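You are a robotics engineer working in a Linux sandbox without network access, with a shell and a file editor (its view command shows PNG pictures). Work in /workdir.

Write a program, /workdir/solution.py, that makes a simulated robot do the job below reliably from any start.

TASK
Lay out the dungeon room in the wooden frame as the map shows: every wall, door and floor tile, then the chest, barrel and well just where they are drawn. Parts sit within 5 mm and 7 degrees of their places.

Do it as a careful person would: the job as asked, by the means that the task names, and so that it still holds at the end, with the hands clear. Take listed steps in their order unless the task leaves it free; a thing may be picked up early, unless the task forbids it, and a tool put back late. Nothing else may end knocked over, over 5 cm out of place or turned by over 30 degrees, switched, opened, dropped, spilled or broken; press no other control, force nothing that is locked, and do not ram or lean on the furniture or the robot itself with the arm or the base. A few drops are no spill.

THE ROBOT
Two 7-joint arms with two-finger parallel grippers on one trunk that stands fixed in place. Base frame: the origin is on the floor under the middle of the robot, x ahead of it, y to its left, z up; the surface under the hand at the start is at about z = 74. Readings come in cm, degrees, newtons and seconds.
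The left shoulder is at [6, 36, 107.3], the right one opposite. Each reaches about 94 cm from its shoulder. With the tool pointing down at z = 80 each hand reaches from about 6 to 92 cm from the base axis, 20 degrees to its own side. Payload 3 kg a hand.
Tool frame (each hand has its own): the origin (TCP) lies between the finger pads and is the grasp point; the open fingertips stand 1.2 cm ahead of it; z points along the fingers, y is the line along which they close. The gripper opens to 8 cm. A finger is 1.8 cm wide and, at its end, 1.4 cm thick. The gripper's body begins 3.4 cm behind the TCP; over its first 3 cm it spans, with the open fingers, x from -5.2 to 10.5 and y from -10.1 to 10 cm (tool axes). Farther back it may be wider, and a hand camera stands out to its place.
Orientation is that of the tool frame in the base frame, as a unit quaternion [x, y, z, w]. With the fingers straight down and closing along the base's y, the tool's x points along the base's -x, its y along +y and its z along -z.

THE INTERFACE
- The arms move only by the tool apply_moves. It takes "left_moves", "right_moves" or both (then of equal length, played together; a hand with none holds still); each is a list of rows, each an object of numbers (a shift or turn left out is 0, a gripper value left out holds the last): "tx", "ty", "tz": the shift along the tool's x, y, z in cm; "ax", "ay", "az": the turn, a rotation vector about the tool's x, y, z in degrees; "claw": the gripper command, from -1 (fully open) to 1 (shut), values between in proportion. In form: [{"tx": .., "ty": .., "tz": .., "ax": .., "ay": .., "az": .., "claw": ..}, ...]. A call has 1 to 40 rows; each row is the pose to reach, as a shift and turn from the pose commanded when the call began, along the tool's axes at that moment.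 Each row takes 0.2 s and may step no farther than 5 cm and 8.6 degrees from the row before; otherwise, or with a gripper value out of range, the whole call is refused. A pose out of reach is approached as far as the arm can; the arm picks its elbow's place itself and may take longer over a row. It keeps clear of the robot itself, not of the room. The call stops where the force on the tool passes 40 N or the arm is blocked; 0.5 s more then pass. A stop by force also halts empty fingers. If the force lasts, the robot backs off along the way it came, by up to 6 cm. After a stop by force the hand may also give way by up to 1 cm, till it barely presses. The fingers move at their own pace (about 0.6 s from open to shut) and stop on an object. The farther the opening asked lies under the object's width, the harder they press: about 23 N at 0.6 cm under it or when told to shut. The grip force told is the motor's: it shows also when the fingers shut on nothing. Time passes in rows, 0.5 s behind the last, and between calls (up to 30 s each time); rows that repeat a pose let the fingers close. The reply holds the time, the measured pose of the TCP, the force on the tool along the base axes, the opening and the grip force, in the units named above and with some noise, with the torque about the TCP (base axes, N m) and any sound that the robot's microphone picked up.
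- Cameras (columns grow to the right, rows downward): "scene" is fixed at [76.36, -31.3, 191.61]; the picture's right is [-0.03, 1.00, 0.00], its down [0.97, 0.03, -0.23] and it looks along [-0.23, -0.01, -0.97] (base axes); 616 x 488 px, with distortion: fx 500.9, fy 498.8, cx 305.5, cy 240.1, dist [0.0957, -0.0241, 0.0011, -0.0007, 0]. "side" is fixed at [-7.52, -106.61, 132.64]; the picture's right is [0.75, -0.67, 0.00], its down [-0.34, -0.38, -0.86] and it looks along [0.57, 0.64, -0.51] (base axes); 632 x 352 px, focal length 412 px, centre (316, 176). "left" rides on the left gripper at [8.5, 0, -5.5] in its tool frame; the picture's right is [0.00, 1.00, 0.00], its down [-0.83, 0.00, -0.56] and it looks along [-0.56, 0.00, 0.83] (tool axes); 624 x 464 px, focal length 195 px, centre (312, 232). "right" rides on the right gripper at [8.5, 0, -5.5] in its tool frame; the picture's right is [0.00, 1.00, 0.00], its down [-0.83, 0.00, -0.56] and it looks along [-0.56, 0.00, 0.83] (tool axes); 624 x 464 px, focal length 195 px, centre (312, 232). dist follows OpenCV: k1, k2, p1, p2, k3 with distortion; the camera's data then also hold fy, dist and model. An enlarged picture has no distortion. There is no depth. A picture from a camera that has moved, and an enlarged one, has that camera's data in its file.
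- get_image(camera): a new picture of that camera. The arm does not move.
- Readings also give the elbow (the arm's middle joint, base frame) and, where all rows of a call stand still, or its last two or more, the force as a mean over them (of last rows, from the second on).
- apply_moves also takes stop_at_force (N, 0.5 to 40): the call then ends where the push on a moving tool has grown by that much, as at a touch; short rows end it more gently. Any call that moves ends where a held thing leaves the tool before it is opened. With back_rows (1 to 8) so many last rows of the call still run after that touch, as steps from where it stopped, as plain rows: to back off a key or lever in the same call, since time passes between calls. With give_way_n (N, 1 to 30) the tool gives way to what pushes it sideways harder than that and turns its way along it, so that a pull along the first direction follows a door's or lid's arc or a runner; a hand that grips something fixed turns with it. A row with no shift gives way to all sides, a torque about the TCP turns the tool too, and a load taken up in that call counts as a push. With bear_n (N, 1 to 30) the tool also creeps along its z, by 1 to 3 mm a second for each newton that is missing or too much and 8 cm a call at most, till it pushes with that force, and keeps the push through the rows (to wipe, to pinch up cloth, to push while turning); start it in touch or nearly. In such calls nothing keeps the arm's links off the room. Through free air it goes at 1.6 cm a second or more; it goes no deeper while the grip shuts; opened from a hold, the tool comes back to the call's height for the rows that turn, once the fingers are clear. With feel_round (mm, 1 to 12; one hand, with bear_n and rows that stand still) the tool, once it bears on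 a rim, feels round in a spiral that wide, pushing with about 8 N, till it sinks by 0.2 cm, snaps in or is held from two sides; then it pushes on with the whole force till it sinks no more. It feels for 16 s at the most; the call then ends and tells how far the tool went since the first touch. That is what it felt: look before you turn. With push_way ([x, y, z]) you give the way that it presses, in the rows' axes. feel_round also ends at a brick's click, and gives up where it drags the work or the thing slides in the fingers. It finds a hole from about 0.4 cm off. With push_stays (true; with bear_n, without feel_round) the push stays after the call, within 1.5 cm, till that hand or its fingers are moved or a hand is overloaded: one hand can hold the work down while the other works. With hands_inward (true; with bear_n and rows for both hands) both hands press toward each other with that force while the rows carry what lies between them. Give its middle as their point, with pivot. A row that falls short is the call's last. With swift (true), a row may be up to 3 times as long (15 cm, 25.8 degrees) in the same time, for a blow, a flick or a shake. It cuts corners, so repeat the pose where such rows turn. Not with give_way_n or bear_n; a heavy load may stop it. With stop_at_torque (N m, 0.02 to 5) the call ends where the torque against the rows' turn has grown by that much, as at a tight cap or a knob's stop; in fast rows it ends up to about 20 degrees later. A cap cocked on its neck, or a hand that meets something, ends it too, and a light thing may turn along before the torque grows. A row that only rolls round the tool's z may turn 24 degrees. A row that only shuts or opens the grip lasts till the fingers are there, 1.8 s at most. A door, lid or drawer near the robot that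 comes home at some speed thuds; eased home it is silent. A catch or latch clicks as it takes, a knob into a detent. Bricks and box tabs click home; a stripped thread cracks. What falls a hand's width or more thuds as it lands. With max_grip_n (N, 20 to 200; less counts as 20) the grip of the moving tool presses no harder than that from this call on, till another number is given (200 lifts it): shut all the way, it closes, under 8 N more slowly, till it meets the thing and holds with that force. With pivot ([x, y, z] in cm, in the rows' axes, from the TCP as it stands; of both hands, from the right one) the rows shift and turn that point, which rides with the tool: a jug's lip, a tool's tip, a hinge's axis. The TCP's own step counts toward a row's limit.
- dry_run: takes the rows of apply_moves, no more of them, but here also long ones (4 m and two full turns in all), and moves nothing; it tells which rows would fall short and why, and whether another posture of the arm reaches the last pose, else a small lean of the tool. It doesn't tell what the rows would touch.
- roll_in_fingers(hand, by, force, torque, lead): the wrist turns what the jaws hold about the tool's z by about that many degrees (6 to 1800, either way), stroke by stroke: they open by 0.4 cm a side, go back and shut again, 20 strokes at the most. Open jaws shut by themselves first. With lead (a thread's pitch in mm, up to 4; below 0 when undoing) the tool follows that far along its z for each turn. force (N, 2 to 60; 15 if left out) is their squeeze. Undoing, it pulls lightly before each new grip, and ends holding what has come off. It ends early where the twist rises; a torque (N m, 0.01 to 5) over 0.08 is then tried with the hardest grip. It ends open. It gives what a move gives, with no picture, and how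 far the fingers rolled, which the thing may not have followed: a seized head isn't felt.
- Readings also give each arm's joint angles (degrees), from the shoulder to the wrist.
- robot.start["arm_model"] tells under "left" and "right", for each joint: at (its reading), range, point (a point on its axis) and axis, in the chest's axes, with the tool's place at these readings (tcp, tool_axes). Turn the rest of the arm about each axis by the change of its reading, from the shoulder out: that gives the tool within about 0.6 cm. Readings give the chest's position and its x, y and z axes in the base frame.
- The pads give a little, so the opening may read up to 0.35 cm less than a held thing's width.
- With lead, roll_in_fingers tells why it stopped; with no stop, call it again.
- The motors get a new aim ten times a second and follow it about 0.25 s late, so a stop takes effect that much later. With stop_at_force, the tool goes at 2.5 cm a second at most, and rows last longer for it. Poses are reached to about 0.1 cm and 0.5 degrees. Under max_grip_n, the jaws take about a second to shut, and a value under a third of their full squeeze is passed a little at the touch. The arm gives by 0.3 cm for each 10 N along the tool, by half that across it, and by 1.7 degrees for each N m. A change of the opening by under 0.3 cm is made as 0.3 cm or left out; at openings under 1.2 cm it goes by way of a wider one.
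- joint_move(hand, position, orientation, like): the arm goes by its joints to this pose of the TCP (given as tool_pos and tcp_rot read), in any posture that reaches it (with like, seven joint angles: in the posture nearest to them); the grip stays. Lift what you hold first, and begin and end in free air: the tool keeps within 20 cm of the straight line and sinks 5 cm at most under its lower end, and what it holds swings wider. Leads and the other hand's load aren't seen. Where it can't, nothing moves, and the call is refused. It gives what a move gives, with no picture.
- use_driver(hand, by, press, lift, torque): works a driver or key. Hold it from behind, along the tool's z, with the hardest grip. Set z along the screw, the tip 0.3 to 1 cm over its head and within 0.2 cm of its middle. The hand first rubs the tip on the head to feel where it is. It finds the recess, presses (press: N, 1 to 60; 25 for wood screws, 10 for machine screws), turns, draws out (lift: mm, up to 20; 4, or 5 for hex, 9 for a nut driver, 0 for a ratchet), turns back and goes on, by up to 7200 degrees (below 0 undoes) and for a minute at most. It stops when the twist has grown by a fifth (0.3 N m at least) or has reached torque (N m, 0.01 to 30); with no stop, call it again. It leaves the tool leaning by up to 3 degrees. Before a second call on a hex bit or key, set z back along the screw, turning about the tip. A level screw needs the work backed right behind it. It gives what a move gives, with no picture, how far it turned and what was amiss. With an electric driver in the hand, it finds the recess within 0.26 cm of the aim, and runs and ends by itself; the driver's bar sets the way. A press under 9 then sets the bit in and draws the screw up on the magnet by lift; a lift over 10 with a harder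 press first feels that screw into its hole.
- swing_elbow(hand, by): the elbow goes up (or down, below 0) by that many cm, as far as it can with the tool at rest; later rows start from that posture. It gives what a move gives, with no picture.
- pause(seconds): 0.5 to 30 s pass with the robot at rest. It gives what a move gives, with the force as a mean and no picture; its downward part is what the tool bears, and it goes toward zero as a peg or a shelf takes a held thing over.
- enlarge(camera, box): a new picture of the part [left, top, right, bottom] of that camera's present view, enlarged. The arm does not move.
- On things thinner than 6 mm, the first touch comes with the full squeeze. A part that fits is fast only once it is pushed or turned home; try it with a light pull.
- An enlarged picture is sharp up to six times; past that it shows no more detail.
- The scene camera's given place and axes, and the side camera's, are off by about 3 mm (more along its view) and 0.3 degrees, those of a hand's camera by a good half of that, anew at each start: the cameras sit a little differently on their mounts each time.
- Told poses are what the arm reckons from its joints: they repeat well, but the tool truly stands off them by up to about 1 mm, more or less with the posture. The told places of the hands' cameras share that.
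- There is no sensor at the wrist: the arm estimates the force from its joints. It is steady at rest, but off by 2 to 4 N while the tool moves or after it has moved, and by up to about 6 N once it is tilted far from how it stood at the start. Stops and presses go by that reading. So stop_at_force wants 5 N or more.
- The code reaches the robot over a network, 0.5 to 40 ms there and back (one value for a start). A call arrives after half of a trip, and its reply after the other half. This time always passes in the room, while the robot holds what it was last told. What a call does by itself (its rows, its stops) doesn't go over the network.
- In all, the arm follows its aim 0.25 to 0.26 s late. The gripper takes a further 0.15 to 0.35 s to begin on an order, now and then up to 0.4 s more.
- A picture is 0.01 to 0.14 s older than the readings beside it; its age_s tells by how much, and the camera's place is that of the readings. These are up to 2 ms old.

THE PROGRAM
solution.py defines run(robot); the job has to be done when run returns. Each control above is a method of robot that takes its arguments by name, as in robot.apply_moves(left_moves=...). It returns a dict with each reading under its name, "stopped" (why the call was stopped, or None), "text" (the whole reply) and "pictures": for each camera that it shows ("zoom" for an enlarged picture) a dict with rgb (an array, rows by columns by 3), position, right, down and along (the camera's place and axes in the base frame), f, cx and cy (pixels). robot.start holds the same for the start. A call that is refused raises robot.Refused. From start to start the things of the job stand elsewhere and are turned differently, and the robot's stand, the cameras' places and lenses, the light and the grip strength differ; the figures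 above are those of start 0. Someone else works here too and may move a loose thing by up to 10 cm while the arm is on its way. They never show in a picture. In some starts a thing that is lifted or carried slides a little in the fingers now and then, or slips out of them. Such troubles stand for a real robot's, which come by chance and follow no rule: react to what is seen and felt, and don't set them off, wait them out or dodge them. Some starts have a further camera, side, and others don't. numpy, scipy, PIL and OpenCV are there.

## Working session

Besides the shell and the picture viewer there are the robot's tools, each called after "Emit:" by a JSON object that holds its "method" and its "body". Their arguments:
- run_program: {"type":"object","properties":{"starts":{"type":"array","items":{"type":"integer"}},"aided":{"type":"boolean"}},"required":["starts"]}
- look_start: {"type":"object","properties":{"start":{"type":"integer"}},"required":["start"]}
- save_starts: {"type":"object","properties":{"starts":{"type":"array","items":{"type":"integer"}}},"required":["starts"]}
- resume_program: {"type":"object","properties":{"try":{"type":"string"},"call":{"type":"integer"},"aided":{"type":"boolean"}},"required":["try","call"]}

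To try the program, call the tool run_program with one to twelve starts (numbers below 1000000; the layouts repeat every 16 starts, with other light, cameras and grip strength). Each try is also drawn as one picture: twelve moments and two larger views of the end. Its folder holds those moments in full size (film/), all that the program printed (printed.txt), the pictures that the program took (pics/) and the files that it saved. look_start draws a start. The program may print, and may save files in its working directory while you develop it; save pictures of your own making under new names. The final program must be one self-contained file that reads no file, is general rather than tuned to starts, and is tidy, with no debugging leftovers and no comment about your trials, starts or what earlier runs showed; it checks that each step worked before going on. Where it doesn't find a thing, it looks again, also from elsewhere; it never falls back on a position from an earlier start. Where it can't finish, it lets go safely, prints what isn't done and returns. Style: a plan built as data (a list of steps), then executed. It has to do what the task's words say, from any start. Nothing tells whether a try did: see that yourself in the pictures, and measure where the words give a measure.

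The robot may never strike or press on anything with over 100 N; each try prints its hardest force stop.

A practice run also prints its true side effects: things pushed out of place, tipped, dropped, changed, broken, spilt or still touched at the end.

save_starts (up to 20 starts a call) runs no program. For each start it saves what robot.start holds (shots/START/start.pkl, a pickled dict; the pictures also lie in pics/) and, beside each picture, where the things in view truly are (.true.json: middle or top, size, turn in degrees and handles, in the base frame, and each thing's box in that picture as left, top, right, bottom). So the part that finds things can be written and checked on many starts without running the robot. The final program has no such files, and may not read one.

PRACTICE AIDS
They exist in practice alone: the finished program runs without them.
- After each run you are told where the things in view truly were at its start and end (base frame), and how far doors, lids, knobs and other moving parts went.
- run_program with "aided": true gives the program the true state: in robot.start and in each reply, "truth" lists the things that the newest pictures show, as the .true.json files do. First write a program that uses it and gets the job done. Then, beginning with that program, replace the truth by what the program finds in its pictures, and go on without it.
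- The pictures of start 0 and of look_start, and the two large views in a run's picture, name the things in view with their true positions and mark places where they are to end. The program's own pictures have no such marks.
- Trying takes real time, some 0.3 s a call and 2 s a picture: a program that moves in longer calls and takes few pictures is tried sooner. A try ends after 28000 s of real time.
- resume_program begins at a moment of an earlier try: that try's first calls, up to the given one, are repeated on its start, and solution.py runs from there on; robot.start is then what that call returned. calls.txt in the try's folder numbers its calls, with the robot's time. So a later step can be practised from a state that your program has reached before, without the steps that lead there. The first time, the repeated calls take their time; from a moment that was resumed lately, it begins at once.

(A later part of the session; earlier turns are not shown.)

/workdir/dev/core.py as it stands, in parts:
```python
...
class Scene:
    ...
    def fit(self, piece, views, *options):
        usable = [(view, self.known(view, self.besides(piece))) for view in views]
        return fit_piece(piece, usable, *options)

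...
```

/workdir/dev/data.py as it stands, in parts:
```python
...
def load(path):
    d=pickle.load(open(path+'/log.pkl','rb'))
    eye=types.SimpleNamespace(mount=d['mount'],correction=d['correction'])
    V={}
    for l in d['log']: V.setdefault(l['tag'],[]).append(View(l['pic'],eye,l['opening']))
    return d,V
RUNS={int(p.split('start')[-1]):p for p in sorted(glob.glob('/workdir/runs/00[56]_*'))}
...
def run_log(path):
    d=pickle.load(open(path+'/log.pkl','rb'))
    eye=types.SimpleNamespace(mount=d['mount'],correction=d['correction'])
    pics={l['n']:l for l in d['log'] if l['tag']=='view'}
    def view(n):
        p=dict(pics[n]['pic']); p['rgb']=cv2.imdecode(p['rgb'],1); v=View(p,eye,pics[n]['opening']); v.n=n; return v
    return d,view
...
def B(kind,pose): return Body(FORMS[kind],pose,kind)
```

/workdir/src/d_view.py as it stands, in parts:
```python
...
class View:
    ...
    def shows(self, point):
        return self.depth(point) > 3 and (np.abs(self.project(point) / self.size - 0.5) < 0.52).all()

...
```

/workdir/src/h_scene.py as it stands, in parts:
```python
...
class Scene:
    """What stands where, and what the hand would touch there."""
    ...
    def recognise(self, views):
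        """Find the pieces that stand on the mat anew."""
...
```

```bash
cd /workdir && cat src/j_plan.py src/k_job.py; cat dev/wrap.py dev/data.py dev/mk.sh
```

```text
# ---------------------------------------------------------------------------- the plan

PITCH = TILE - 0.02         # tiles are laid edge to edge about the middle of the frame
FINGER_ROOM = 2.2           # the last floor tile is set down this far out, then pushed home


@dataclass(frozen=True)
class Survey:
    """Find the pieces on the mat."""

    def __str__(self):
        return "finding the pieces"


@dataclass(frozen=True)
class KeepInReach:
    """Move a prop if the finished walls would stand in the way of taking it."""
    kind: str

    def __str__(self):
        return f"keeping the {self.kind} in reach"


@dataclass(frozen=True)
class Lay:
    """Put a piece of this kind at (x, y, z, yaw) of the frame."""
    kind: str
    place: tuple
    outward: tuple = (0, 0)     # from where a tile comes up against those before it
    aside: tuple = (0.0, 0.0)   # how far off its place it is set down, to be pushed from there

    def __str__(self):
        return f"the {self.kind} at ({self.place[0]:.1f}, {self.place[1]:.1f})"


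@dataclass(frozen=True)
class Check:
    """Look the finished room over."""

    def __str__(self):
        return "the last check"


def tile_at(drawing, row, column, aside=(0.0, 0.0)):
    """The step that lays the tile of one cell."""
    middle = np.array([row, column]) - (CELLS - 1) / 2
    border = np.where(np.abs(middle) > CELLS / 2 - 1, np.sign(middle), 0)
    door = (row, column) in drawing.doors
    facing = np.degrees(np.arctan2(border[1], border[0]))
    if border.all():
        kind, yaw = "door corner" if door else "corner", facing - 135
    elif border.any():
        kind, yaw = "door" if door else "wall", facing - 90
    else:
        kind, yaw = "grate" if (row, column) in drawing.grates else "flagstone", 0.0
    return Lay(kind, (*middle * PITCH, 0.0, yaw), tuple(np.sign(middle)), aside)


def build_plan(drawing):
    """Floor first, while the fingers still fit beside it; then sides, corners and props."""
    floor = [(2, 2), (2, 1), (1, 2), (1, 1, (0.0, -FINGER_ROOM))]
    sides = [(3, 1), (3, 2), (2, 0), (1, 0), (2, 3), (1, 3), (0, 1), (0, 2)]
    corner_cells = [(3, 0), (3, 3), (0, 0), (0, 3)]
    return [Survey(),
            *(tile_at(drawing, *cell) for cell in floor),
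            *(KeepInReach(kind) for kind in PROPS),
            *(tile_at(drawing, *cell) for cell in sides + corner_cells),
            *(Lay(kind, (x, y, PAVING, yaw)) for kind in PROPS for x, y, yaw in [drawing.props[kind]]),
            Check()]


def places_of(step, scene):
    """The poses in which a piece is right for the step."""
    return [scene.frame.pose @ upright(*step.place) @ upright(yaw=turn)
            for turn in range(0, 360, FORMS[step.kind].period or 90)]


def ways_in(step, scene):
    """The ways to bring a piece into the frame: from outside, low, and against its neighbours."""
    def out(pose, offset):
        return shifted(*scene.frame.pose[:3, :2] @ offset) @ pose

    def tipped(pose, rise, angle):
        return raised(pose, rise) @ about((0, -HALF, 0), shifted(turn=(angle, 0, 0)))

    form, outward = FORMS[step.kind], np.array(step.outward, float)
    offsets = [(2.0, 2.0), (0.45, 2.0), (2.0, 0.45)] if form in (STRAIGHT, CORNER) else []
    ways = []
    for place in (out(place, step.aside) for place in places_of(step, scene)):
        if form is STRAIGHT:
            # Tipped inward, its floor meets the tiles inside while its wall still clears the rim.
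            ends = [(tipped(place, 0.5, max(angle, 5)), tipped(place, 0, angle), angle / 4)
                    for angle in (0, 2.5, 5, 8)]
        else:
            ends = [(raised(place, RIM + 0.3 if form is CORNER else 0.35), place, 0.0)]
        for (low, last, cost), offset in itertools.product(
                ends, offsets + [(0.45, 0.45), (0.45, 0.0), (0.0, 0.45), (0.0, 0.0)]):
            far = out(at_height(low, place[2, 3] + RIM + HEADROOM + 0.1), outward * offset)
            near = out(low, outward * np.minimum(offset, 0.45))
            inner = carried(near, form.probes + 0.3 * np.sign(form.probes) * (1, 1, 0))
            if all(piece.gap_to(inner) > -0.12 for piece in scene.laid):
                ways.append(Way([far, near, low, last], cost + (4 - sum(offset)) / 5 + 2 * offset.count(0),
                                out(np.eye(4), outward)[:3, 3]))
    return ways


# ---------------------------------------------------------------------------- doing it

@dataclass
class Hold:
    """A piece in the fingers."""
    piece: Body
    grasp: Grasp
    hand: np.ndarray        # the hand's pose in the piece's axes, as last seen
    skin: Skin


def is_near(pose, goal, sideways, upward, turn):
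    miss = pose[:3, 3] - goal[:3, 3]
    return (length(miss[:2]) < sideways and abs(miss[2]) < upward
            and length(turn_of(inverse(goal) @ pose)) < turn)


class Job:
    """Executes the steps of the plan."""

    ATTEMPTS = 6
    LOOKOUTS = [(48, -36), (50, -22), (48, -50), (56, -36)]
    # Where the hand looks over the mat from: radius and bearing from the shoulder, turn and lean.
    SURVEY = ([(34, bearing, 0, 0) for bearing in (-56, -28, 0, 28, 56)]
              + [(52, bearing, 0, 0) for bearing in (48, 18, -18, -48)] + [(64, -36, 0, 0), (64, 32, 0, 0)]
              + [(74, bearing, 180, -18) for bearing in (35, 17, -20, -38)])

    def __init__(self, robot):
        self.robot = robot
        self.arm = Arm(robot, "right")
        self.eye = Eye(robot, self.arm)
        self.scene = self.planner = self.hold = self.last_skin = None
        self.room = []
        self.stale = True

    # ---- moving

    def move(self, *goals, **options):
        stopped = self.arm.move(*goals, **options)
        self.feel()
        if stopped:
            raise Trouble(stopped)

    def feel(self):
        """Keep the held piece with the hand, and notice when it is gone."""
        if self.hold:
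            self.hold.piece.pose = self.arm.pose @ inverse(self.hold.hand)
            if self.arm.opening < self.hold.grasp.width - 0.65:
                kind, self.hold = self.hold.piece.kind, None
                raise Trouble(f"the {kind} slipped out of the fingers")

    def go(self, goal, opening=None):
        load = self.hold and self.hold.piece
        goals = self.planner.route(goal, max(self.arm.opening, opening or 0), load)
        if goals is None:
            raise Trouble("there is no free way for the hand")
        self.move(*goals, opening=opening, step=2.8 if load else 4.5)
        self.arm.square_elbow()

    def look_from(self, poses, points=None):
        """A view from the first of these poses that the hand can get to, or None."""
        for pose in poses:
            if self.arm.leeway(pose) > 0 and self.planner.route(pose, WIDE_OPEN):
                self.go(pose, WIDE_OPEN)
                return self.eye.look(points)
        return None

    # ---- looking

    def orient(self):
        """Find and measure the frame and the map. Returns what the map shows."""
        other = Arm(self.robot, "left")
        other.move(hand_pose((32, min(other.pose[1, 3], 20), 112)), hand_pose((30, 34, 112)))
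        for x, y in self.LOOKOUTS:
            self.move(hand_pose((x, y, TABLE_ABOUT + 28)))
            views = [self.eye.look()]
            frame = find_frame(views[0])
            if frame is not None:
                break
        else:
            raise Stuck("the frame was not found")
        rim = carried(frame, grown(FRAME.blocks[0], 0.8)[:, None] * ((1, 1, 1), (1, -1, 1))).reshape(-1, 3)
        for yaw, x, lean in ((-90, 0, 0), (0, -4, -28), (0, 0, 0), (90, 0, 0), (180, 0, 0)):
            self.move(frame @ hand_pose((x, 0, 14), yaw, lean))
            self.arm.square_elbow()
            views.append(self.eye.look(rim))
        for x, y, z in ((-5, 6, 29), (-9, 0, 27), (-7, 14, 27), (-7, -8, 30)):
            self.move(frame @ hand_pose((x, y, z), 0, 40))
            views.append(self.eye.look())
            frame, self.eye.correction, misfit = calibrate(views, frame)
            board = find_board(views[-1])
            if board is None or misfit > 0.6:
                continue
            view = self.eye.look(carried(board, PLAN_CORNERS * 1.15))
            board = find_board(view)
            drawing = None if board is None else read_map(view, board)
            if drawing:
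                self.scene = Scene(frame, board)
                self.planner = Planner(self.scene, self.arm)
                return drawing
        raise Stuck("the map could not be read")

    def survey(self, shift=0):
        """Look over the whole mat, and again at each piece whose kind does not show."""
        arm, scene = self.arm, self.scene
        views = [self.look_from([hand_pose(arm.around(radius - back, bearing + shift, scene.table + z),
                                           bearing + shift + turn, lean)
                                 for back, z in ((0, 26), (4, 30))])
                 for radius, bearing, turn, lean in self.SURVEY]
        views = [view for view in views if view]
        for attempt in range(3):
            scene.recognise(views)
            unsure = [piece for piece in scene.loose if piece.kind is None or piece.doubtful]
            if not unsure or attempt == 2:
                break
            views += filter(None, [self.look_from(self.viewpoints(piece)[attempt:]) for piece in unsure])
        self.stale = False

    def viewpoints(self, piece):
        """Poses of the hand from which a face of the piece's wall shows."""
        return [piece.pose @ upright(yaw=yaw) @ hand_pose((x, 0, 13), 0, lean)
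                for x, lean in ((-1, 0), (2, -15), (-6, 20), (7, -35)) for yaw in (90, -90, 60, -120)]

    def close_up(self, piece):
        return self.eye.look(carried(piece.pose, corners(grown(piece.form.bounds, 1.0))))

    def watch(self):
        """See how the held piece lies in the fingers now."""
        piece = self.hold.piece
        view = self.close_up(piece)
        pose, likeness = self.hold.skin.find(view, piece, Skin.IN_FINGERS)
        if likeness < Skin.ALIKE:
            raise Trouble(f"the {piece.kind} has shifted out of sight in the fingers")
        piece.pose, self.hold.hand = pose, inverse(pose) @ self.arm.pose

    def find_again(self, piece, skin):
        """See where a piece that was let go lies now."""
        view = self.close_up(piece)
        pose, likeness = skin.find(view, piece, Skin.LET_GO)
        if likeness < Skin.ALIKE:
            raise Trouble(f"the {piece.kind} is not where it was left")
        piece.pose = pose

    # ---- handling

    def take(self, piece, grasp):
        scene, arm = self.scene, self.arm
        self.go(self.planner.backed_off(piece.pose @ grasp.before), grasp.opening)
        view = self.eye.look()
        if scene.fit(piece, [view]) < 0.55 or not scene.agrees_with(view, piece.place):
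            raise Trouble(f"things by the {piece.kind} are not where they were seen")
        hand = piece.pose @ grasp.before
        self.move(self.planner.backed_off(hand), hand, stop_at_force=10)
        arm.grip(0)
        if not grasp.square:
            self.move(raised(arm.pose, 1.5), step=0.5)
            piece.pose = arm.pose @ inverse(grasp.pose)
        if not -0.45 < arm.opening - grasp.width < 0.35:
            arm.move(hand)
            arm.grip(grasp.opening)
            arm.move(self.planner.backed_off(hand))
            raise Trouble(f"the fingers did not close on the {piece.kind}")
        view = self.close_up(piece)
        if grasp.square:
            scene.fit(piece, [view], (0.3, 0.15, 0.1), BETWEEN_PADS)
        else:
            scene.fit(piece, [view], (0.8, 0.5, 0.3, 0.15), ALOFT)
        self.hold = Hold(piece, grasp, inverse(piece.pose) @ arm.pose, Skin(view, piece))
        scene.loose.remove(piece)
        self.move(raised(arm.pose, HEADROOM + 0.5), step=1.0)

    def seat(self, way):
        """Bring the held piece down the way. Returns whether it sits where it should."""
        hold = self.hold
        self.go(way.hands(hold.hand)[0])
        self.watch()
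        if not self.planner.allows(hold, way):
            raise Trouble(f"the {hold.piece.kind} has turned too far in the fingers")
        *upper, last = way.hands(hold.hand)
        stopped = (self.arm.move(*upper[:2], stop_at_force=10)
                   or self.arm.move(*upper[1:], step=0.25, stop_at_force=10)
                   or self.arm.move(raised(last, -0.08), step=0.15, stop_at_force=8))
        self.feel()
        self.watch()
        return is_near(hold.piece.pose, way.poses[-1], 0.3, 0.22, 4.0)

    def put(self, way):
        """Set the held piece down, let it go and see that it stays."""
        for _ in range(4):
            if self.seat(way):
                break
            self.move(raised(self.arm.pose, 1.0), step=0.5)
        else:
            raise Trouble(f"the {self.hold.piece.kind} does not go down")
        hold, self.hold = self.hold, None
        self.arm.grip(hold.grasp.width + 0.8)
        self.last_skin = hold.skin
        self.find_again(hold.piece, hold.skin)
        self.move(at_height(self.arm.pose, way.hands(hold.hand)[0][2, 3] + 1.5), step=1.5)
        return hold.piece

    def cleared_move(self, pieces, ways_of, depth=0):
        """The best move, with whatever is in its way set aside first; None if there is none."""
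        for _ in range(5):
            move = self.planner.best_move(pieces, ways_of())
            if move is None or not move.blockers:
                return move
            self.set_aside(move.blockers[0], depth + 1)
        raise Trouble("too much is in the way")

    def set_aside(self, piece, depth=0):
        move = depth < 3 and self.cleared_move([piece], lambda: self.planner.ways_aside(piece), depth)
        if not move:
            raise Trouble(f"the {piece.kind} cannot be taken where it lies")
        self.take(piece, move.grasp)
        self.scene.loose.append(self.put(move.way))

    def pieces(self, kind):
        pieces = [piece for piece in self.scene.loose if piece.kind == kind]
        if not pieces:
            raise Trouble(f"no {kind} was found")
        return pieces

    # ---- the steps

    def lay(self, step):
        pieces = self.pieces(step.kind)
        move = self.cleared_move(pieces, lambda: ways_in(step, self.scene))
        if move is None:
            self.set_aside(max(pieces, key=lambda piece: self.arm.leeway(hand_pose(piece.place))))
            move = self.cleared_move(pieces, lambda: ways_in(step, self.scene))
        if move is None:
            raise Trouble(f"the hand has no room to put the {step.kind} in")
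        self.take(move.piece, move.grasp)
        self.scene.laid.append(self.put(move.way))

    def push(self, step):
        scene, tile = self.scene, self.scene.laid[-1]
        shift = scene.frame.pose[:3, :2] @ step.shift
        goal = shifted(*shift) @ tile.pose
        tips = tile.place - unit(shift) * (HALF + 0.9) + (0.25 + TIP) * UP
        yaw = np.degrees(np.arctan2(shift[1], shift[0]))
        for turn in (0, 180):
            start = hand_pose(tips - 0.5 * unit(shift), yaw + turn)
            end = hand_pose(tips + shift, yaw + turn)
            blockers = scene.blockers(hands([start], 1.5))
            if blockers is not None and self.arm.leeway(start) > 0:
                break
        for piece in blockers:
            self.set_aside(piece)
        self.go(raised(start, 4.0), 1.5)
        self.move(start, stop_at_force=10)
        self.move(end, step=0.25, stop_at_force=10)
        self.move(start, raised(start, 4.0), step=1.0)
        tile.pose = goal
        self.find_again(tile, self.last_skin)

    def keep_in_reach(self, step):
        prop = self.pieces(step.kind)[0]
        finished = Scene(self.scene.frame.pose, self.scene.board.pose)
        finished.laid = self.room
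        planner = Planner(finished, self.arm)
        if not planner.best_move([prop], planner.ways_aside(prop)):
            self.set_aside(prop)

    def lay_down(self):
        """Lower the held piece onto a free spot of the mat, upright if it can be, and let it go."""
        hold, arm = self.hold, self.arm
        drop = hold.piece.edges[:, 2].min() - self.scene.table
        as_it_hangs = [Way([shifted(*(spot - hold.piece.place)[:2], rise - drop) @ hold.piece.pose
                            for rise in (HEADROOM + 1.5, 0.0)])
                       for spot in self.scene.free_spots(hold.piece, arm)]
        ways = sorted(self.planner.ways_aside(hold.piece),
                      key=lambda way: length(turn_of(inverse(hold.piece.pose) @ way.poses[-1])))
        way = next((way for way in ways + as_it_hangs if self.planner.allows(hold, way)), None)
        if way is None:
            raise Stuck(f"there is no room to lay the {hold.piece.kind} down")
        above, *_, last = way.hands(hold.hand)
        self.go(raised(above, 1.0))
        arm.move(last, step=0.3, stop_at_force=6)
        self.hold = None
        arm.grip(hold.grasp.width + 2 * PLAY)

    def recover(self):
        """Empty the hand and rise clear of everything."""
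        if self.hold:
            self.move(raised(self.arm.pose, 1.5), step=1.0)
            self.lay_down()
        self.arm.move(at_height(self.arm.pose, max(self.arm.pose[2, 3], self.scene.table + 13)))

    def execute(self, step):
        action = {Lay: self.lay, Push: self.push, KeepInReach: self.keep_in_reach}[type(step)]
        for attempt in range(self.ATTEMPTS):
            try:
                if self.stale:
                    self.recover()
                    self.survey((0, 0, 5, -5)[attempt % 4])
                return action(step)
            except Trouble as trouble:
                print(f"{step.kind}: {trouble}")
                self.stale = True
        raise Stuck(f"the {step.kind} could not be put in place")


def run(robot):
    job = Job(robot)
    plan = []
    try:
        plan = build_plan(job.orient())
        job.room = [Body(FORMS[step.kind], job.scene.frame.pose @ upright(*step.place))
                    for step in plan if isinstance(step, Lay) and step.kind not in PROPS]
        while plan:
            job.execute(plan[0])
            plan.pop(0)
        print("The room is laid out.")
    except (Stuck, Trouble, robot.Refused) as reason:
        print(f"Stopped: {reason}. Not done:", ", ".join(step.kind for step in plan) or "everything")
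    job.arm.move(raised(job.arm.pose, 8), hand_pose((45, -36, 102)))


# ---- development logging (not part of the final program)
import pickle, time, traceback
np.set_printoptions(suppress=True, linewidth=200, precision=2)
_out=open('log.txt','w'); _log=[]; _S={'n':0,'clock':0}
def P(*a): print(f"[{_S['clock']:.0f} p{_S['n']}]",*a,file=_out,flush=True)
def _p(T): return np.r_[T[:3,3],turn_of(T)].round(2)
def _wrap(cls,name,after=None,before=None):
    f=getattr(cls,name)
    def g(*a,**k):
        if before: before(*a,**k)
        t=time.time(); r=f(*a,**k)
        if after: after(r,time.time()-t,*a,**k)
        return r
    setattr(cls,name,g)
def _note(r,t,arm,reply):
    _S['clock']=reply.get('clock',0); _S['reply']=reply
    if r: P('  STOP',r,arm.pose[:3,3],reply.get(arm.hand+'_ft_force'),arm.opening,reply.get(arm.hand+'_joint angles'))
    if 'sound' in reply.get('text','') or 'thud' in reply.get('text',''): P('  SOUND',[l for l in reply['text'].split('\n') if 'sound' in l or 'thud' in l])
_wrap(Arm,'note',_note)
def _look(v,t,eye,*a):
    v.n=_S['n']; _S['n']+=1
    _log.append(dict(tag='view',n=v.n,opening=v.opening,pic=dict(rgb=cv2.imencode('.png',v.rgb.astype(np.uint8))[1],f=v.focal,cx=v.centre[0]+.5,cy=v.centre[1]+.5,right=v.told[:3,0],down=v.told[:3,1],along=v.told[:3,2],position=v.told[:3,3])))
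_wrap(Eye,'look',_look)
def _mv(r,t,arm,*g,**k):
    if r=='the hand fell short': P('  SHORT',_p(g[-1]),_p(arm.pose),_S['reply'].get(arm.hand+'_joint angles'),_S['reply']['text'][:200])
_wrap(Arm,'move',_mv)
_wrap(Arm,'grip',lambda r,t,arm,o:P('  grip',round(o,2),'->',arm.opening,_S['reply'].get(arm.hand+'_finger_force'),_S['reply'].get(arm.hand+'_ft_force')))
_wrap(Arm,'reaches',lambda r,t,arm,*g:r or P('  dry run refuses',g[-1][:3,3],arm.angles(g[-1]),round(arm.leeway(g[-1]),1)))
def _rec(r,t,sc,views):
    P(f'recognise {t:.0f}s',len(sc.loose),' '.join(f'{p.kind}{"?"*int(p.doubtful)}({p.place[0]:.1f},{p.place[1]:.1f},{yaw_of(p.pose):.0f}{"T"*int(tilt_of(p.pose)>5)})' for p in sc.loose))
    _log.append(dict(tag='survey',views=[v.n for v in views],laid=[(p.kind,p.pose) for p in sc.laid],loose=[(p.kind,p.pose) for p in sc.loose]))
_wrap(Scene,'recognise',_rec)
def _fit(r,t,sc,p,views,*o):
    if len(views)==1 and o[:1]!=((0.25,0.15),):
        d=inverse(_S['was'])@p.pose; P(f'  fit {r:.2f} moved',_p(d)); _log.append(dict(tag='fit',view=views[0].n,kind=p.kind,was=_S['was'],pose=p.pose,loose=[(q.kind,q.pose) for q in sc.besides(p)],laid=[(q.kind,q.pose) for q in sc.laid]))
_wrap(Scene,'fit',_fit,lambda sc,p,*a:_S.update(was=p.pose))
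_wrap(Skin,'__init__',lambda r,t,s,v,p:setattr(s,'ref',(v.n,p.pose)))
def _find(r,t,s,v,p,m,*a,**k):
    P(f'  skin {r[1]:.2f} {t:.1f}s in hand axes',_p(inverse(v.hand)@r[0]@inverse(p.pose)@v.hand),'at',_p(inverse(_S['job'].scene.frame.pose)@r[0]))
    _log.append(dict(tag='skin',ref=s.ref,view=v.n,kind=p.kind,was=p.pose,pose=r[0],like=r[1],held=m is Skin.IN_FINGERS))
_wrap(Skin,'find',_find)
def _bm(m,t,pl,pieces,ways,*a,**k):
    P(f' move {t:.1f}s',m and (m.piece.kind,m.piece.place[:2].round(1),'hand',pl.arm.angles(m.piece.pose@m.grasp.pose).round(),'->',m.way.poses[-1][:2,3].round(1),pl.arm.angles(m.way.poses[-1]@m.grasp.pose).round(),'w',m.grasp.width,'c',m.grasp.cost,m.way.cost,[b.kind for b in m.blockers]))
_wrap(Planner,'best_move',_bm)
_wrap(Job,'seat',lambda r,t,j,way,*a:P('  seat',r,_p(inverse(way.poses[-1])@j.hold.piece.pose),_S['reply'].get('right_ft_force')))
_wrap(Job,'execute',None,lambda j,s:(_S.update(job=j),P('STEP',s.__class__.__name__,s.kind,np.round(getattr(s,'place',0),1))))
_ti=Trouble.__init__
def _tinit(self,*a): _ti(self,*a); P('TROUBLE',*a)
Trouble.__init__=_tinit
_run=run
def run(robot):
    t=time.time()
    try: _run(robot)
    except Exception: P(traceback.format_exc()); raise
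    finally:
        j=_S.get('job'); P('real time',round(time.time()-t))
        if j: pickle.dump(dict(log=_log,mount=j.eye.mount,correction=j.eye.correction,frame=j.scene.frame.pose,board=j.scene.board.pose),open('log.pkl','wb'))
import sys,glob,pickle,types
sys.path.insert(0,'/workdir/dev')
import numpy as np
np.set_printoptions(suppress=True,linewidth=200)
import lib
from stats2 import truth
src=''.join(open(f).read() for f in sorted(glob.glob('/workdir/src/*.py')))
open('/workdir/dev/core.py','w').write(src)
from core import *
def load(path):
    d=pickle.load(open(path+'/log.pkl','rb'))
    eye=types.SimpleNamespace(mount=d['mount'],correction=d['correction'])
    V={}
    for l in d['log']: V.setdefault(l['tag'],[]).append(View(l['pic'],eye,l['opening']))
    return d,V
RUNS={int(p.split('start')[-1]):p for p in sorted(glob.glob('/workdir/runs/00[56]_*'))}
KIND={'flagstone tile':'flagstone','iron grate tile':'grate','straight wall tile':'wall','door wall tile':'door','blind corner tile':'corner','double door corner tile':'door corner'}
def run_log(path):
    d=pickle.load(open(path+'/log.pkl','rb'))
    eye=types.SimpleNamespace(mount=d['mount'],correction=d['correction'])
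    pics={l['n']:l for l in d['log'] if l['tag']=='view'}
    def view(n):
        p=dict(pics[n]['pic']); p['rgb']=cv2.imdecode(p['rgb'],1); v=View(p,eye,pics[n]['opening']); v.n=n; return v
    return d,view
def drawn(v,bodies=(),gain=1.3,cols=((255,255,0),(255,0,255),(0,255,255))):
    im=(v.rgb*gain*(.6+.4*v.clear[...,None])).clip(0,255).astype(np.uint8)
    for k,b in enumerate(bodies): cv2.drawContours(im,cv2.findContours(v.cover(b.solids),1,1)[0],-1,cols[k%len(cols)],1)
    cv2.putText(im,str(getattr(v,'n','')),(4,24),0,.8,(255,255,0),2)
    return im
def B(kind,pose): return Body(FORMS[kind],pose,kind)
#!/bin/sh
cd /workdir; cat src/*.py dev/wrap.py > solution.py; cat src/*.py > dev/core.py; python -c "import ast;ast.parse(open('solution.py').read())"; wc -l dev/core.py
```

View /workdir/start0/pics/000_scene.png

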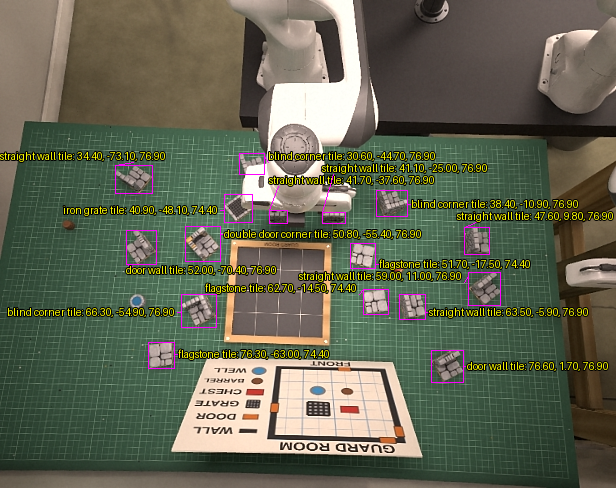

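```bash
cd /workdir && cat dev/t10.py dev/t21.py dev/stats2.py; cat shots/0/pics/*scene*.true.json | head -c 1500; ls shots/0 shots/0/pics; tail -30 runs/009_start0/log.txt
```

```text
from data import *
import time
class FakeArm(Arm):
    def __init__(s): s.shoulder=np.array([6,-36,107.3]); s.pose=hand_pose((55,-36,100)); s.opening=8; s.hand='right'
    def reaches(s,*g): return True
D=Drawing({(0, 2), (3, 3), (2, 0)},{(2, 1)},{'chest':(2.6,2.6,90),'barrel':(-2.58,2.58,0),'well':(-2.58,-2.58,0)})
class Sim(Job):
    def __init__(s,sc):
        s.arm=FakeArm(); s.scene=sc; s.planner=Planner(sc,s.arm); s.hold=None; s.stale=False; s.notes=[]
    def move(s,*g,**k): s.arm.pose=g[-1]; s.hold and setattr(s.hold.piece,'pose',g[-1]@inverse(s.hold.hand))
    def go(s,goal,opening=None):
        r=s.planner.route(goal,max(s.arm.opening,opening or 0),s.hold and s.hold.piece)
        if r is None: raise Stuck('no route')
        if len(r)>3: s.notes.append('detour')
        s.move(goal); s.arm.opening=opening or s.arm.opening
    def take(s,p,g):
        h=p.pose@g.before; s.go(s.planner.backed_off(h),g.opening); s.move(h); s.hold=Hold(p,g,g.pose,None); s.scene.loose.remove(p); s.move(raised(h,HEADROOM+.5))
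        if hand_tilt(h)>1 or g.cost: s.notes.append(f'{p.kind}{p.place[:2].round()} lean {hand_tilt(h):.0f} c{g.cost} s{g.skew} lw{s.arm.leeway(h):.1f}')
    def put(s,way):
        H=way.hands(s.hold.hand); s.go(H[0]); s.move(H[-1]); p=s.hold.piece; s.hold=None; s.move(raised(H[0],1.5))
        if not way.precise: s.notes.append(f'ASIDE {p.kind} {p.place[:2].round()}')
        elif way.cost: s.notes.append(f'tip {way.cost*4}'); p.pose=upright(*p.place[:2],s.scene.frame.place[2],yaw_of(p.pose))
        return p
    def find_again(s,*a): pass
    last_skin=None
import os
def scene_of(st):
    f=f'/workdir/dev/cache{st}.pkl'
    if not os.path.exists(f):
        d,V=load(RUNS[st]); sc=Scene(d['frame'],d['board']); sc.recognise(V['survey']+V['map']+V['first'])
        pickle.dump((d['frame'],d['board'],[(p.kind,p.pose) for p in sc.loose if p.kind in PROPS]),open(f,'wb'))
    fr,b,props=pickle.load(open(f,'rb')); sc=Scene(fr,b)
    sc.loose=[Body(FORMS[k],p,k) for k,p in props]+[Body(FORMS[KIND[T['name']]],upright(*T['centre'][:2],sc.table,T['yaw']),KIND[T['name']]) for T in truth(st)]
    return sc
if __name__=='__main__':
  for st in (map(int,sys.argv[1:]) if sys.argv[1:] else RUNS):
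    sc=scene_of(st)
    j=Sim(sc); plan=build_plan(D); t=time.time()
    j.room = [Body(FORMS[step.kind], sc.frame.pose @ upright(*step.place)) for step in plan if isinstance(step, Lay) and step.kind not in PROPS]
    try:
        for step in plan: {Lay:j.lay,Push:j.push,KeepInReach:j.keep_in_reach}[type(step)](step)
    except (Trouble,Stuck) as e: j.notes.append(f'FAIL {step} {e}')
    print(st,round(time.time()-t),j.notes)
from data import *
import time
d,V=load('runs/010_start0'); sc=Scene(d['frame'],d['board'])
d9,view=run_log('runs/009_start0'); sv=[l for l in d9['log'] if l['tag']=='survey'][-1]
laid=[B(*x) for x in sv['laid']]; loose=[B(k,p) for k,p in sv['loose'] if k and length(p[:2,3]-(52,-21))>5]
print([len(f.rests) for f in (FLAT,STRAIGHT,CORNER,CHEST)],[round(tilt_of(r)) for r in CORNER.rests],[round(tilt_of(r)) for r in STRAIGHT.rests])
R=Relief(sc.table)
for tag in ('wide90','wide0','wide-90'): R.add(V[tag])
print(len(R.points))
allb=laid+loose
print([(b.kind,R.seen_through(b),len(b.form.faces[0])) for b in allb])
def show(T): return np.r_[T[:3,3],tilt_of(T),np.degrees(np.arctan2(T[1,0],T[0,0]))].round(2)
door=B('door',np.eye(4)); t=time.time()
res=R.locate(door,[sc.frame,sc.board]+allb); print(time.time()-t,R.free_of([sc.frame,sc.board]+allb).sum())
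for m,b in res: print(round(m),show(b.pose),carried(b.pose,(0,0,2.95)).round(2))
door.pose=res[-1][1].pose; found=[door]
for b in allb:
    if length(b.place[:2]-(55,-28))>22: continue
    t=time.time(); res=R.locate(b,[sc.frame,sc.board,door]+[o for o in allb if o is not b])
    print(b.kind,show(b.pose),'->',round(res[-1][0]),show(res[-1][1].pose),round(res[0][0]),round(time.time()-t,1)); found.append(res[-1][1])
ims=[]
for tag in ('wide90','wide0','wide-90'):
    v=V[tag][0]; im=drawn(v,found)
    for p in v.project(R.points[R.free_of([sc.frame,sc.board,door]+allb)]): cv2.circle(im,tuple(p.astype(int).tolist()),1,(255,0,0),-1)
    ims.append(im)
lib.save('dev/o.png',lib.sheet(ims,3,1))
import json,glob,numpy as np
def truth(s):
    T={}
    for f in glob.glob(f'/workdir/shots/{s}/pics/*.true.json'):
        for t in json.load(open(f))['things']:
            T[(t['name'],tuple(t['centre']))]=t
    return list(T.values())
if __name__=='__main__':
  for s in range(16):
    out=[]
    for t in truth(s):
        x,y,_=t['centre']; rr=np.hypot(x-6,y+36); rl=np.hypot(x-6,y-36)
        if rr>77: out.append(f"{t['name'][:6]}({x},{y}) R{rr:.0f} L{rl:.0f}")
    print(s,'; '.join(out))
{"time_s": 0.0, "things": [{"name": "flagstone tile", "centre": [62.7, -14.5, 74.4], "size": [5.1, 5.1, 0.9], "yaw": 11.0, "tilt": 0, "foot_top_z": [74.0, 74.9], "box": [363, 289, 388, 314]}, {"name": "iron grate tile", "centre": [40.9, -48.1, 74.4], "size": [5.1, 5.1, 0.9], "yaw": 131.0, "tilt": 0, "foot_top_z": [74.0, 74.9], "box": [224, 194, 252, 222]}, {"name": "flagstone tile", "centre": [51.7, -17.5, 74.4], "size": [5.1, 5.1, 0.9], "yaw": -11.0, "tilt": 0, "foot_top_z": [74.0, 74.9], "box": [350, 243, 375, 268]}, {"name": "flagstone tile", "centre": [76.3, -63.0, 74.4], "size": [5.1, 5.1, 0.9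], "yaw": 100.0, "tilt": 0, "foot_top_z": [74.0, 74.9], "box": [148, 342, 174, 368]}, {"name": "straight wall tile", "centre": [63.5, -5.9, 76.9], "size": [5.1, 5.1, 5.9], "yaw": -167.0, "tilt": 0, "foot_top_z": [74.0, 79.9], "box": [399, 294, 425, 319]}, {"name": "double door corner tile", "centre": [50.8, -55.4, 76.9], "size": [5.1, 5.1, 5.9], "yaw": 133.0, "tilt": 0, "foot_top_z": [74.0, 79.9], "box": [185, 226, 220, 261]}, {"name": "blind corner tile", "centre": [38.4, -10.9, 76.9], "size": [5.1, 5.1, 5.9], "yaw": -160.0, "tilt": 0, "foot_top_z": [74.0, 79.9], "box": [376, 190, 407, 216]}, {"name": "straight wall tile", "centre": [41.7, -37.6, 76.9], "size": [5.1, 5.1, 5.9], "yaw": -90.0, "tilt": 0, "foot_top_z": [74.0, 79.9], "box": [269, 210, 287, 223]}, {"name": "straight wall tile", "centre": [47.6, 9.8, 76.9], "size": [5.1, 5.1, 5.9], "yaw": -176.0, "tilt": 0, "foot_top_z":shots/0:
pics
start.pkl

shots/0/pics:
000_left.json
000_left.png
000_left.true.json
000_right.json
000_right.png
000_right.true.json
000_scene.json
000_scene.png
000_scene.true.json
000_side.json
000_side.png
000_side.true.json
[784 p137]   grip 0 -> 1.09 22.9 [-0.2, 1.2, 0.1]
[784 p138]   fit 0.99 moved [ 0.06 -0.07  0.11  0.    0.    0.13]
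[792 p139]   skin 0.72 0.8s in hand axes [-0.09 -0.    0.2  -0.    0.39 -0.  ] at [-8.13 -3.05  7.45  4.04  3.83 90.2 ]
[800 p140]   skin 0.80 0.7s in hand axes [-0.01  0.   -0.03  0.    0.14 -0.  ] at [-7.68 -2.55 -0.03 -0.07  0.04 89.8 ]
[800 p140]   seat True [ 0.    0.03 -0.03 -0.02  0.07 -0.2 ] [-2.5, -0.2, -2.5]
[802 p140]   grip 1.88 -> 1.87 0.1 [-2.4, -0.1, -1.9]
[802 p141]   skin 0.81 0.4s in hand axes [ 0.06 -0.02 -0.03 -0.   -0.   -0.07] at [-7.7  -2.48  0.   -0.07  0.04 89.87]
[805 p141] STEP Lay door [-7.6  2.6  0.  90. ]
[805 p141]   dry run refuses [74.8   0.84 79.19] [  0.     0.   119.54] 1.5
[805 p141]  move 2.2s ('door', array([76.5,  1.8]), 'hand', array([ -0.,  -0., -60.]), '->', array([ 53.5, -34.4]), array([ -0.,  -0., -90.]), 'w', 1.08, 'c', 0.0, 0.0, [])
[809 p142]   fit 0.99 moved [-0.06  0.    0.    0.    0.   -0.02]
[813 p142]   grip 0 -> 1.05 23.1 [-0.4, 1.4, -0.1]
[813 p143]   fit 1.00 moved [ 0.1  -0.05  0.17  0.    0.   -0.17]
[818 p143]   STOP stopped in row 16 (right hand): the held thing left the tool; the commanded pose is now the measured one [ 56.35 -26.69  87.84] [-0.3, 0.7, -2.0] 0.0 [7.6, 13.4, 2.7, 132.3, 0.3, 38.1, 93.7]
[818 p143] TROUBLE the door slipped out of the fingers
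[870 p158] recognise 10s 8 corner(38.4,-10.8,-159) corner(30.6,-44.7,-156) door corner(50.7,-55.2,134) corner(66.2,-54.7,29) wall(51.7,-20.8,111) well(64.5,-69.3,3) chest(54.6,-9.6,60) barrel(47.0,-87.2,-10)
[870 p158] TROUBLE no door was found
[936 p173] recognise 11s 9 corner(38.4,-10.8,-159) corner(30.5,-44.7,-157) door corner(50.7,-55.2,134) corner(66.2,-54.7,30) wall?(52.0,-21.5,-163) well(64.5,-69.3,-0) chest(54.7,-9.5,59) barrel(47.0,-87.2,9) chest(50.3,-19.6,23)
[954 p174] recognise 16s 9 corner(38.4,-10.9,-160) door corner(50.7,-55.2,134) corner(30.5,-44.7,-157) corner(66.2,-54.7,30) wall(52.0,-21.6,-161) well(64.5,-69.3,-0) chest(54.6,-9.6,59) barrel(47.0,-87.2,9) well(50.0,-20.2,-0)
[954 p174] TROUBLE no door was found
[1023 p189] recognise 11s 9 None(30.6,-44.7,-157) corner(38.4,-10.8,-159) door corner?(50.6,-55.2,134) wall(52.0,-21.6,-162) corner(66.2,-54.7,28) well(64.4,-69.2,3) chest(54.7,-9.6,58) barrel(47.0,-87.1,-1) chest(50.1,-19.8,22)
[1045 p191] recognise 11s 9 corner(30.6,-44.7,-157) corner(38.4,-10.8,-159) door corner?(50.6,-55.2,134) corner(66.2,-54.7,28) wall(52.0,-21.7,-160) well(64.4,-69.2,5) chest(54.7,-9.6,58) barrel(47.0,-87.1,-1) chest(52.4,-19.6,114)
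[1059 p192] recognise 14s 9 corner(30.6,-44.7,-157) corner(38.4,-10.8,-159) door corner(50.6,-55.3,134) wall(52.0,-21.7,-160) corner(66.2,-54.7,29) well(64.5,-69.2,4) chest(54.7,-9.6,58) barrel(47.0,-87.1,-1) chest(52.4,-19.6,114)
[1059 p192] TROUBLE no door was found
[1134 p207] recognise 7s 9 corner(38.4,-10.8,-159) corner(30.6,-44.7,-156) door corner(50.7,-55.2,134) corner(66.3,-54.7,28) None?(52.0,-21.6,-162) well(64.5,-69.2,3) chest(54.7,-9.5,59) barrel(47.0,-87.2,-1) chest(52.4,-19.5,113)
[1148 p208] recognise 9s 9 corner(38.4,-10.8,-159) door corner(50.7,-55.2,134) corner(30.6,-44.7,-156) corner(66.3,-54.7,28) grate(51.6,-20.8,21) well(64.5,-69.2,3) chest(54.6,-9.6,59) barrel(47.0,-87.2,-1) chest(53.4,-23.5,23)
[1148 p208] TROUBLE no door was found
[1210 p223] recognise 9s 8 corner(38.4,-10.8,-159) corner(30.5,-44.7,-156) door corner(50.7,-55.2,134) corner(66.2,-54.7,29) wall(51.7,-20.8,111) well(64.5,-69.3,1) chest(54.6,-9.5,60) barrel(47.0,-87.1,-7)
[1210 p223] TROUBLE no door was found
[1224 p223] real time 1586
```

```bash
cd /workdir && tail -42 solution.py | cut -c1-260; head -20 runs/009_start0/calls.txt | cut -c1-200; wc -l runs/009_start0/calls.txt; sed -n 420,428p runs/009_start0/calls.txt | cut -c1-200; cat dev/lib.py | head -60
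```

```text
    def __init__(self, robot, arm):
        self.robot, self.arm = robot, arm
        self.whole = robot.start["pictures"][arm.hand]
        self.mount = inverse(arm.pose) @ camera_pose(self.whole)
        self.correction = np.eye(4)

    def look(self, points=None):
        """A picture, enlarged to the given points or to all that lies beyond the fingers."""
        size = np.array(self.whole["rgb"].shape[1::-1])
        if points is None:
            low, high = size * (0.165, 0.0), size * (0.835, 0.67)
        else:
            local = carried(inverse(self.arm.pose @ self.mount), points)
            pixels = self.whole["f"] * local[:, :2] / np.maximum(local[:, 2:], 0.2)
            pixels += self.whole["cx"], self.whole["cy"]
            half = size / 2 * np.clip((np.ptp(pixels, axis=0) / size).max(), 1 / 6, 1)
            middle = np.clip((pixels.min(0) + pixels.max(0)) / 2, half, size - half)
            low, high = middle - half, middle + half
        bounds = np.round(np.r_[low, high]).astype(int).tolist()
        reply = self.robot.enlarge(camera=self.arm.hand, box=bounds)
        return View(reply["pictures"]["zoom"], self, self.arm.opening)


import pickle
def run(robot):
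    robot.start.setdefault("chest position",[0,0,107.3])
    robot.start.setdefault("arm_model",{"right":{"point":[[0,0,0],[6,-36,0]]}})
    arm=Arm(robot,"right"); out=[]
    def shot(tag,box):
        p=robot.enlarge(camera="right",box=box)["pictures"]["zoom"]; out.append(dict(tag=tag,opening=arm.opening,pic=dict(p)))
    arm.move(at_height(arm.pose,91),opening=8)
    for yaw in (90,0,-90):
        base=hand_pose((55,-28,90),yaw)
        for k,(x,y) in enumerate(((0,0),(0,2.5),(0,-2.5),(2.5,0))):
            print(arm.move(base@shifted(x,y,0)) or '',end='')
            shot(f"wide{yaw}",[103,0,521,311])
    for yaw in (0,90):
        base=hand_pose((52,-21.5,86),yaw)
        for k,(x,y) in enumerate(((0,0),(0,2),(0,-2),(2,0))):
            print(arm.move(base@shifted(x,y,0)) or '',end='')
            shot(f"near{yaw}",[208,130,416,285])
    pickle.dump(dict(log=out,mount=np.array([[0.0004, -0.8273, -0.5618, 8.519999999999996], [1.0, 0.0006, -0.0002, 0.04000000000000625], [0.0004, -0.5618, 0.8273, -5.560000000000002], [0.0, 0.0, 0.0, 1.0]]),correction=np.array([[0.9999924586211314, 0.003769927
1 3.2 s apply_moves
2 4.1 s apply_moves
3 4.1 s enlarge
4 7.3 s apply_moves
5 7.3 s enlarge
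6 10.7 s apply_moves
7 10.7 s enlarge
8 12.3 s apply_moves
9 12.3 s enlarge
10 15.4 s apply_moves
11 15.4 s enlarge
12 18.6 s apply_moves
13 19.7 s swing_elbow
14 19.7 s enlarge
15 25.2 s apply_moves
16 25.3 s enlarge
17 27.2 s enlarge
18 28.3 s apply_moves
19 32.1 s apply_moves
20 32.1 s enlarge
610 runs/009_start0/calls.txt
420 811.9 s apply_moves
421 813.0 s apply_moves
422 813.0 s enlarge
423 814.3 s apply_moves
424 818.0 s apply_moves
425 819.0 s apply_moves
426 823.2 s apply_moves
427 824.3 s swing_elbow
428 824.3 s enlarge
import json,cv2,numpy as np
class Cam:
        d=json.load(open(path+'.json')); s.d=d
        s.rgb=cv2.imread(path+'.png')[...,::-1].copy()
        s.p=np.array(d['position']); s.R=np.array([d['right'],d['down'],d['along']])
        s.f=d['f']; s.fy=d.get('fy',s.f); s.cx=d['cx']; s.cy=d['cy']; s.dist=d.get('dist')
    def proj(s,X):
        q=(np.asarray(X,float)-s.p)@s.R.T
        x,y=q[...,0]/q[...,2],q[...,1]/q[...,2]
        if s.dist is not None:
            k1,k2,p1,p2,k3=s.dist; r=x*x+y*y; g=1+k1*r+k2*r*r+k3*r**3
            x,y=x*g+2*p1*x*y+p2*(r+2*x*x),y*g+p1*(r+2*y*y)+2*p2*x*y
        return np.stack([s.f*x+s.cx,s.fy*y+s.cy],-1)
    def ray(s,uv):
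        uv=np.asarray(uv,float)
        return np.stack([(uv[...,0]-s.cx)/s.f,(uv[...,1]-s.cy)/s.fy,np.ones(uv.shape[:-1])],-1)@s.R
    def back(s,uv,z):
        r=s.ray(uv); return s.p+r*((z-s.p[2])/r[...,2])[...,None]
    def plane(s,o,a,b,w,h,res):
        u,v=np.meshgrid(np.arange(int(w/res))*res,np.arange(int(h/res))*res)
        X=np.array(o)+u[...,None]*np.array(a)+v[...,None]*np.array(b)
        m=s.proj(X).astype(np.float32)
        return cv2.remap(s.rgb,m[...,0],m[...,1],cv2.INTER_CUBIC)
def tri(obs):
    A=np.zeros((3,3));b=np.zeros(3)
    for c,uv in obs:
        r=c.ray(uv);r/=np.linalg.norm(r);M=np.eye(3)-np.outer(r,r);A+=M;b+=M@c.p
    X=np.linalg.solve(A,b)
    return X,[np.round(c.proj(X)-uv,1) for c,uv in obs]
def save(p,im): cv2.imwrite(p,np.ascontiguousarray(im[...,::-1]) if im.ndim==3 else im)
import pickle
class PC(Cam):
    def __init__(s,d):
        s.d=d; s.rgb=np.asarray(d['rgb']); s.p=np.array(d['position']); s.R=np.array([d['right'],d['down'],d['along']])
        s.f=d['f']; s.fy=d.get('fy',s.f); s.cx=d['cx']; s.cy=d['cy']; s.dist=d.get('dist')
def sheet(ims,cols,sc=1,labels=None):
    ims=[cv2.resize(np.ascontiguousarray(i),None,fx=sc,fy=sc,interpolation=cv2.INTER_AREA if sc<1 else cv2.INTER_CUBIC) for i in ims]
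    ims=[np.dstack([i]*3) if i.ndim==2 else i for i in ims]
    H=max(i.shape[0] for i in ims);W=max(i.shape[1] for i in ims)
    M=np.zeros((H*((len(ims)+cols-1)//cols),W*cols,3),np.uint8)
    for k,i in enumerate(ims):
        y,x=k//cols*H,k%cols*W
        M[y:y+i.shape[0],x:x+i.shape[1]]=i
        if labels is not None: cv2.putText(M,str(labels[k]),(x+4,y+14),0,0.5,(255,255,0),1)
    return M
```

```bash
cd /workdir && cat > dev/t23.py <<'E'
from data import *
import time
d,view=run_log('runs/009_start0')
for sv in [l for l in d['log'] if l['tag']=='survey'][0::3]:
    sc=Scene(d['frame'],d['board']); sc.laid=[B(*x) for x in sv['laid']]
    V=[view(n) for n in sv['views']]; t=time.time(); sc.recognise(V)
    print(len(V),round(time.time()-t),[(p.kind,int(p.doubtful),round(sc.fit(p,[v for v in V if v.shows(p.place)],(0.25,0.15)),2)) for p in sc.loose])
for st in (8,10,13):
    d,V=load(RUNS[st]); sc=Scene(d['frame'],d['board']); V=V['survey']; sc.recognise(V)
    print(st,[(p.kind,int(p.doubtful),round(sc.fit(p,[v for v in V if v.shows(p.place)],(0.25,0.15)),2)) for p in sc.loose])
E
python dev/t23.py 2>&1 | sed 's/np.float64//g'
```

```text
15 16 [('corner', 0, (0.86)), ('corner', 0, (0.78)), ('door corner', 1, (0.81)), ('wall', 0, (0.83)), ('wall', 1, (0.85)), ('wall', 0, (0.9)), ('wall', 0, (0.75)), ('corner', 0, (0.73)), ('door', 0, (0.79)), ('flagstone', 0, (0.83)), ('wall', 0, (0.77)), ('grate', 0, (0.79)), ('door', 0, (0.76)), ('wall', 0, (0.78)), ('flagstone', 0, (0.78)), ('flagstone', 0, (0.76)), ('well', 0, (0.91)), ('chest', 0, (0.73)), ('barrel', 0, (0.89))]
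16 16 [('corner', 0, (0.84)), ('corner', 0, (0.8)), ('wall', 0, (0.93)), ('wall', 0, (0.81)), ('door corner', 1, (0.83)), ('wall', 0, (0.87)), ('wall', 0, (0.77)), ('grate', 0, (0.78)), ('flagstone', 0, (0.82)), ('wall', 0, (0.82)), ('corner', 0, (0.75)), ('door', 0, (0.81)), ('door', 0, (0.78)), ('wall', 0, (0.78)), ('flagstone', 0, (0.74)), ('flagstone', 0, (0.74)), ('well', 0, (0.92)), ('chest', 0, (0.72)), ('barrel', 0, (0.83))]
15 11 [('corner', 0, (0.85)), ('corner', 0, (0.83)), ('door corner', 0, (0.83)), ('door', 0, (0.85)), ('wall', 0, (0.77)), ('wall', 1, (0.88)), ('corner', 0, (0.72)), ('wall', 0, (0.8)), ('door', 0, (0.79)), ('wall', 0, (0.74)), ('well', 0, (0.93)), ('chest', 0, (0.75)), ('barrel', 0, (0.92))]
15 9 [('corner', 0, (0.86)), ('corner', 0, (0.9)), ('door corner', 0, (0.78)), ('corner', 0, (0.74)), ('wall', 1, (0.5)), ('well', 0, (0.91)), ('chest', 0, (0.78)), ('barrel', 0, (0.93))]
17 10 [('corner', 0, (0.86)), ('corner', 0, (0.86)), ('door corner', 1, (0.8)), ('corner', 0, (0.77)), ('wall', 0, (0.6)), ('well', 0, (0.94)), ('chest', 0, (0.76)), ('barrel', 0, (0.91)), ('chest', 0, (0.45))]
16 9 [('corner', 0, (0.88)), ('door corner', 0, (0.81)), ('corner', 0, (0.87)), ('corner', 0, (0.82)), ('grate', 0, (0.61)), ('well', 0, (0.92)), ('chest', 0, (0.72)), ('barrel', 0, (0.89)), ('chest', 0, (0.34))]
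8 [('corner', 0, (0.85)), ('door corner', 0, (0.78)), ('corner', 0, (0.84)), ('wall', 0, (0.79)), ('wall', 0, (0.83)), ('corner', 0, (0.8)), (None, 0, (0.8)), ('door', 0, (0.75)), ('wall', 0, (0.88)), ('wall', 0, (0.76)), ('wall', 0, (0.77)), (None, 0, (0.78)), ('flagstone', 0, (0.68)), ('flagstone', 0, (0.73)), ('grate', 0, (0.63)), ('flagstone', 0, (0.77)), ('well', 0, (0.93)), ('chest', 0, (0.87)), ('barrel', 0, (0.65))]
10 [('corner', 0, (0.77)), ('corner', 0, (0.88)), ('door corner', 0, (0.76)), ('wall', 0, (0.74)), ('wall', 0, (0.76)), ('door', 0, (0.69)), ('wall', 0, (0.74)), ('corner', 0, (0.79)), ('door', 0, (0.71)), ('wall', 0, (0.73)), ('wall', 0, (0.79)), ('flagstone', 0, (0.93)), ('wall', 0, (0.77)), ('grate', 0, (0.71)), ('flagstone', 0, (0.78)), ('flagstone', 0, (0.73)), ('well', 0, (0.95)), ('chest', 0, (0.8)), ('barrel', 0, (0.75))]
13 [('corner', 0, (0.72)), ('door', 0, (0.72)), ('grate', 0, (0.91)), ('corner', 0, (0.81)), ('wall', 0, (0.82)), ('wall', 0, (0.79)), ('corner', 0, (0.78)), ('door', 0, (0.79)), ('wall', 0, (0.8)), ('wall', 0, (0.78)), ('door corner', 0, (0.83)), ('flagstone', 0, (0.75)), ('flagstone', 0, (0.8)), (None, 0, (0.9)), ('wall', 0, (0.74)), ('flagstone', 0, (0.75)), ('well', 0, (0.94)), ('chest', 0, (0.67)), ('barrel', 0, (0.72))]
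```

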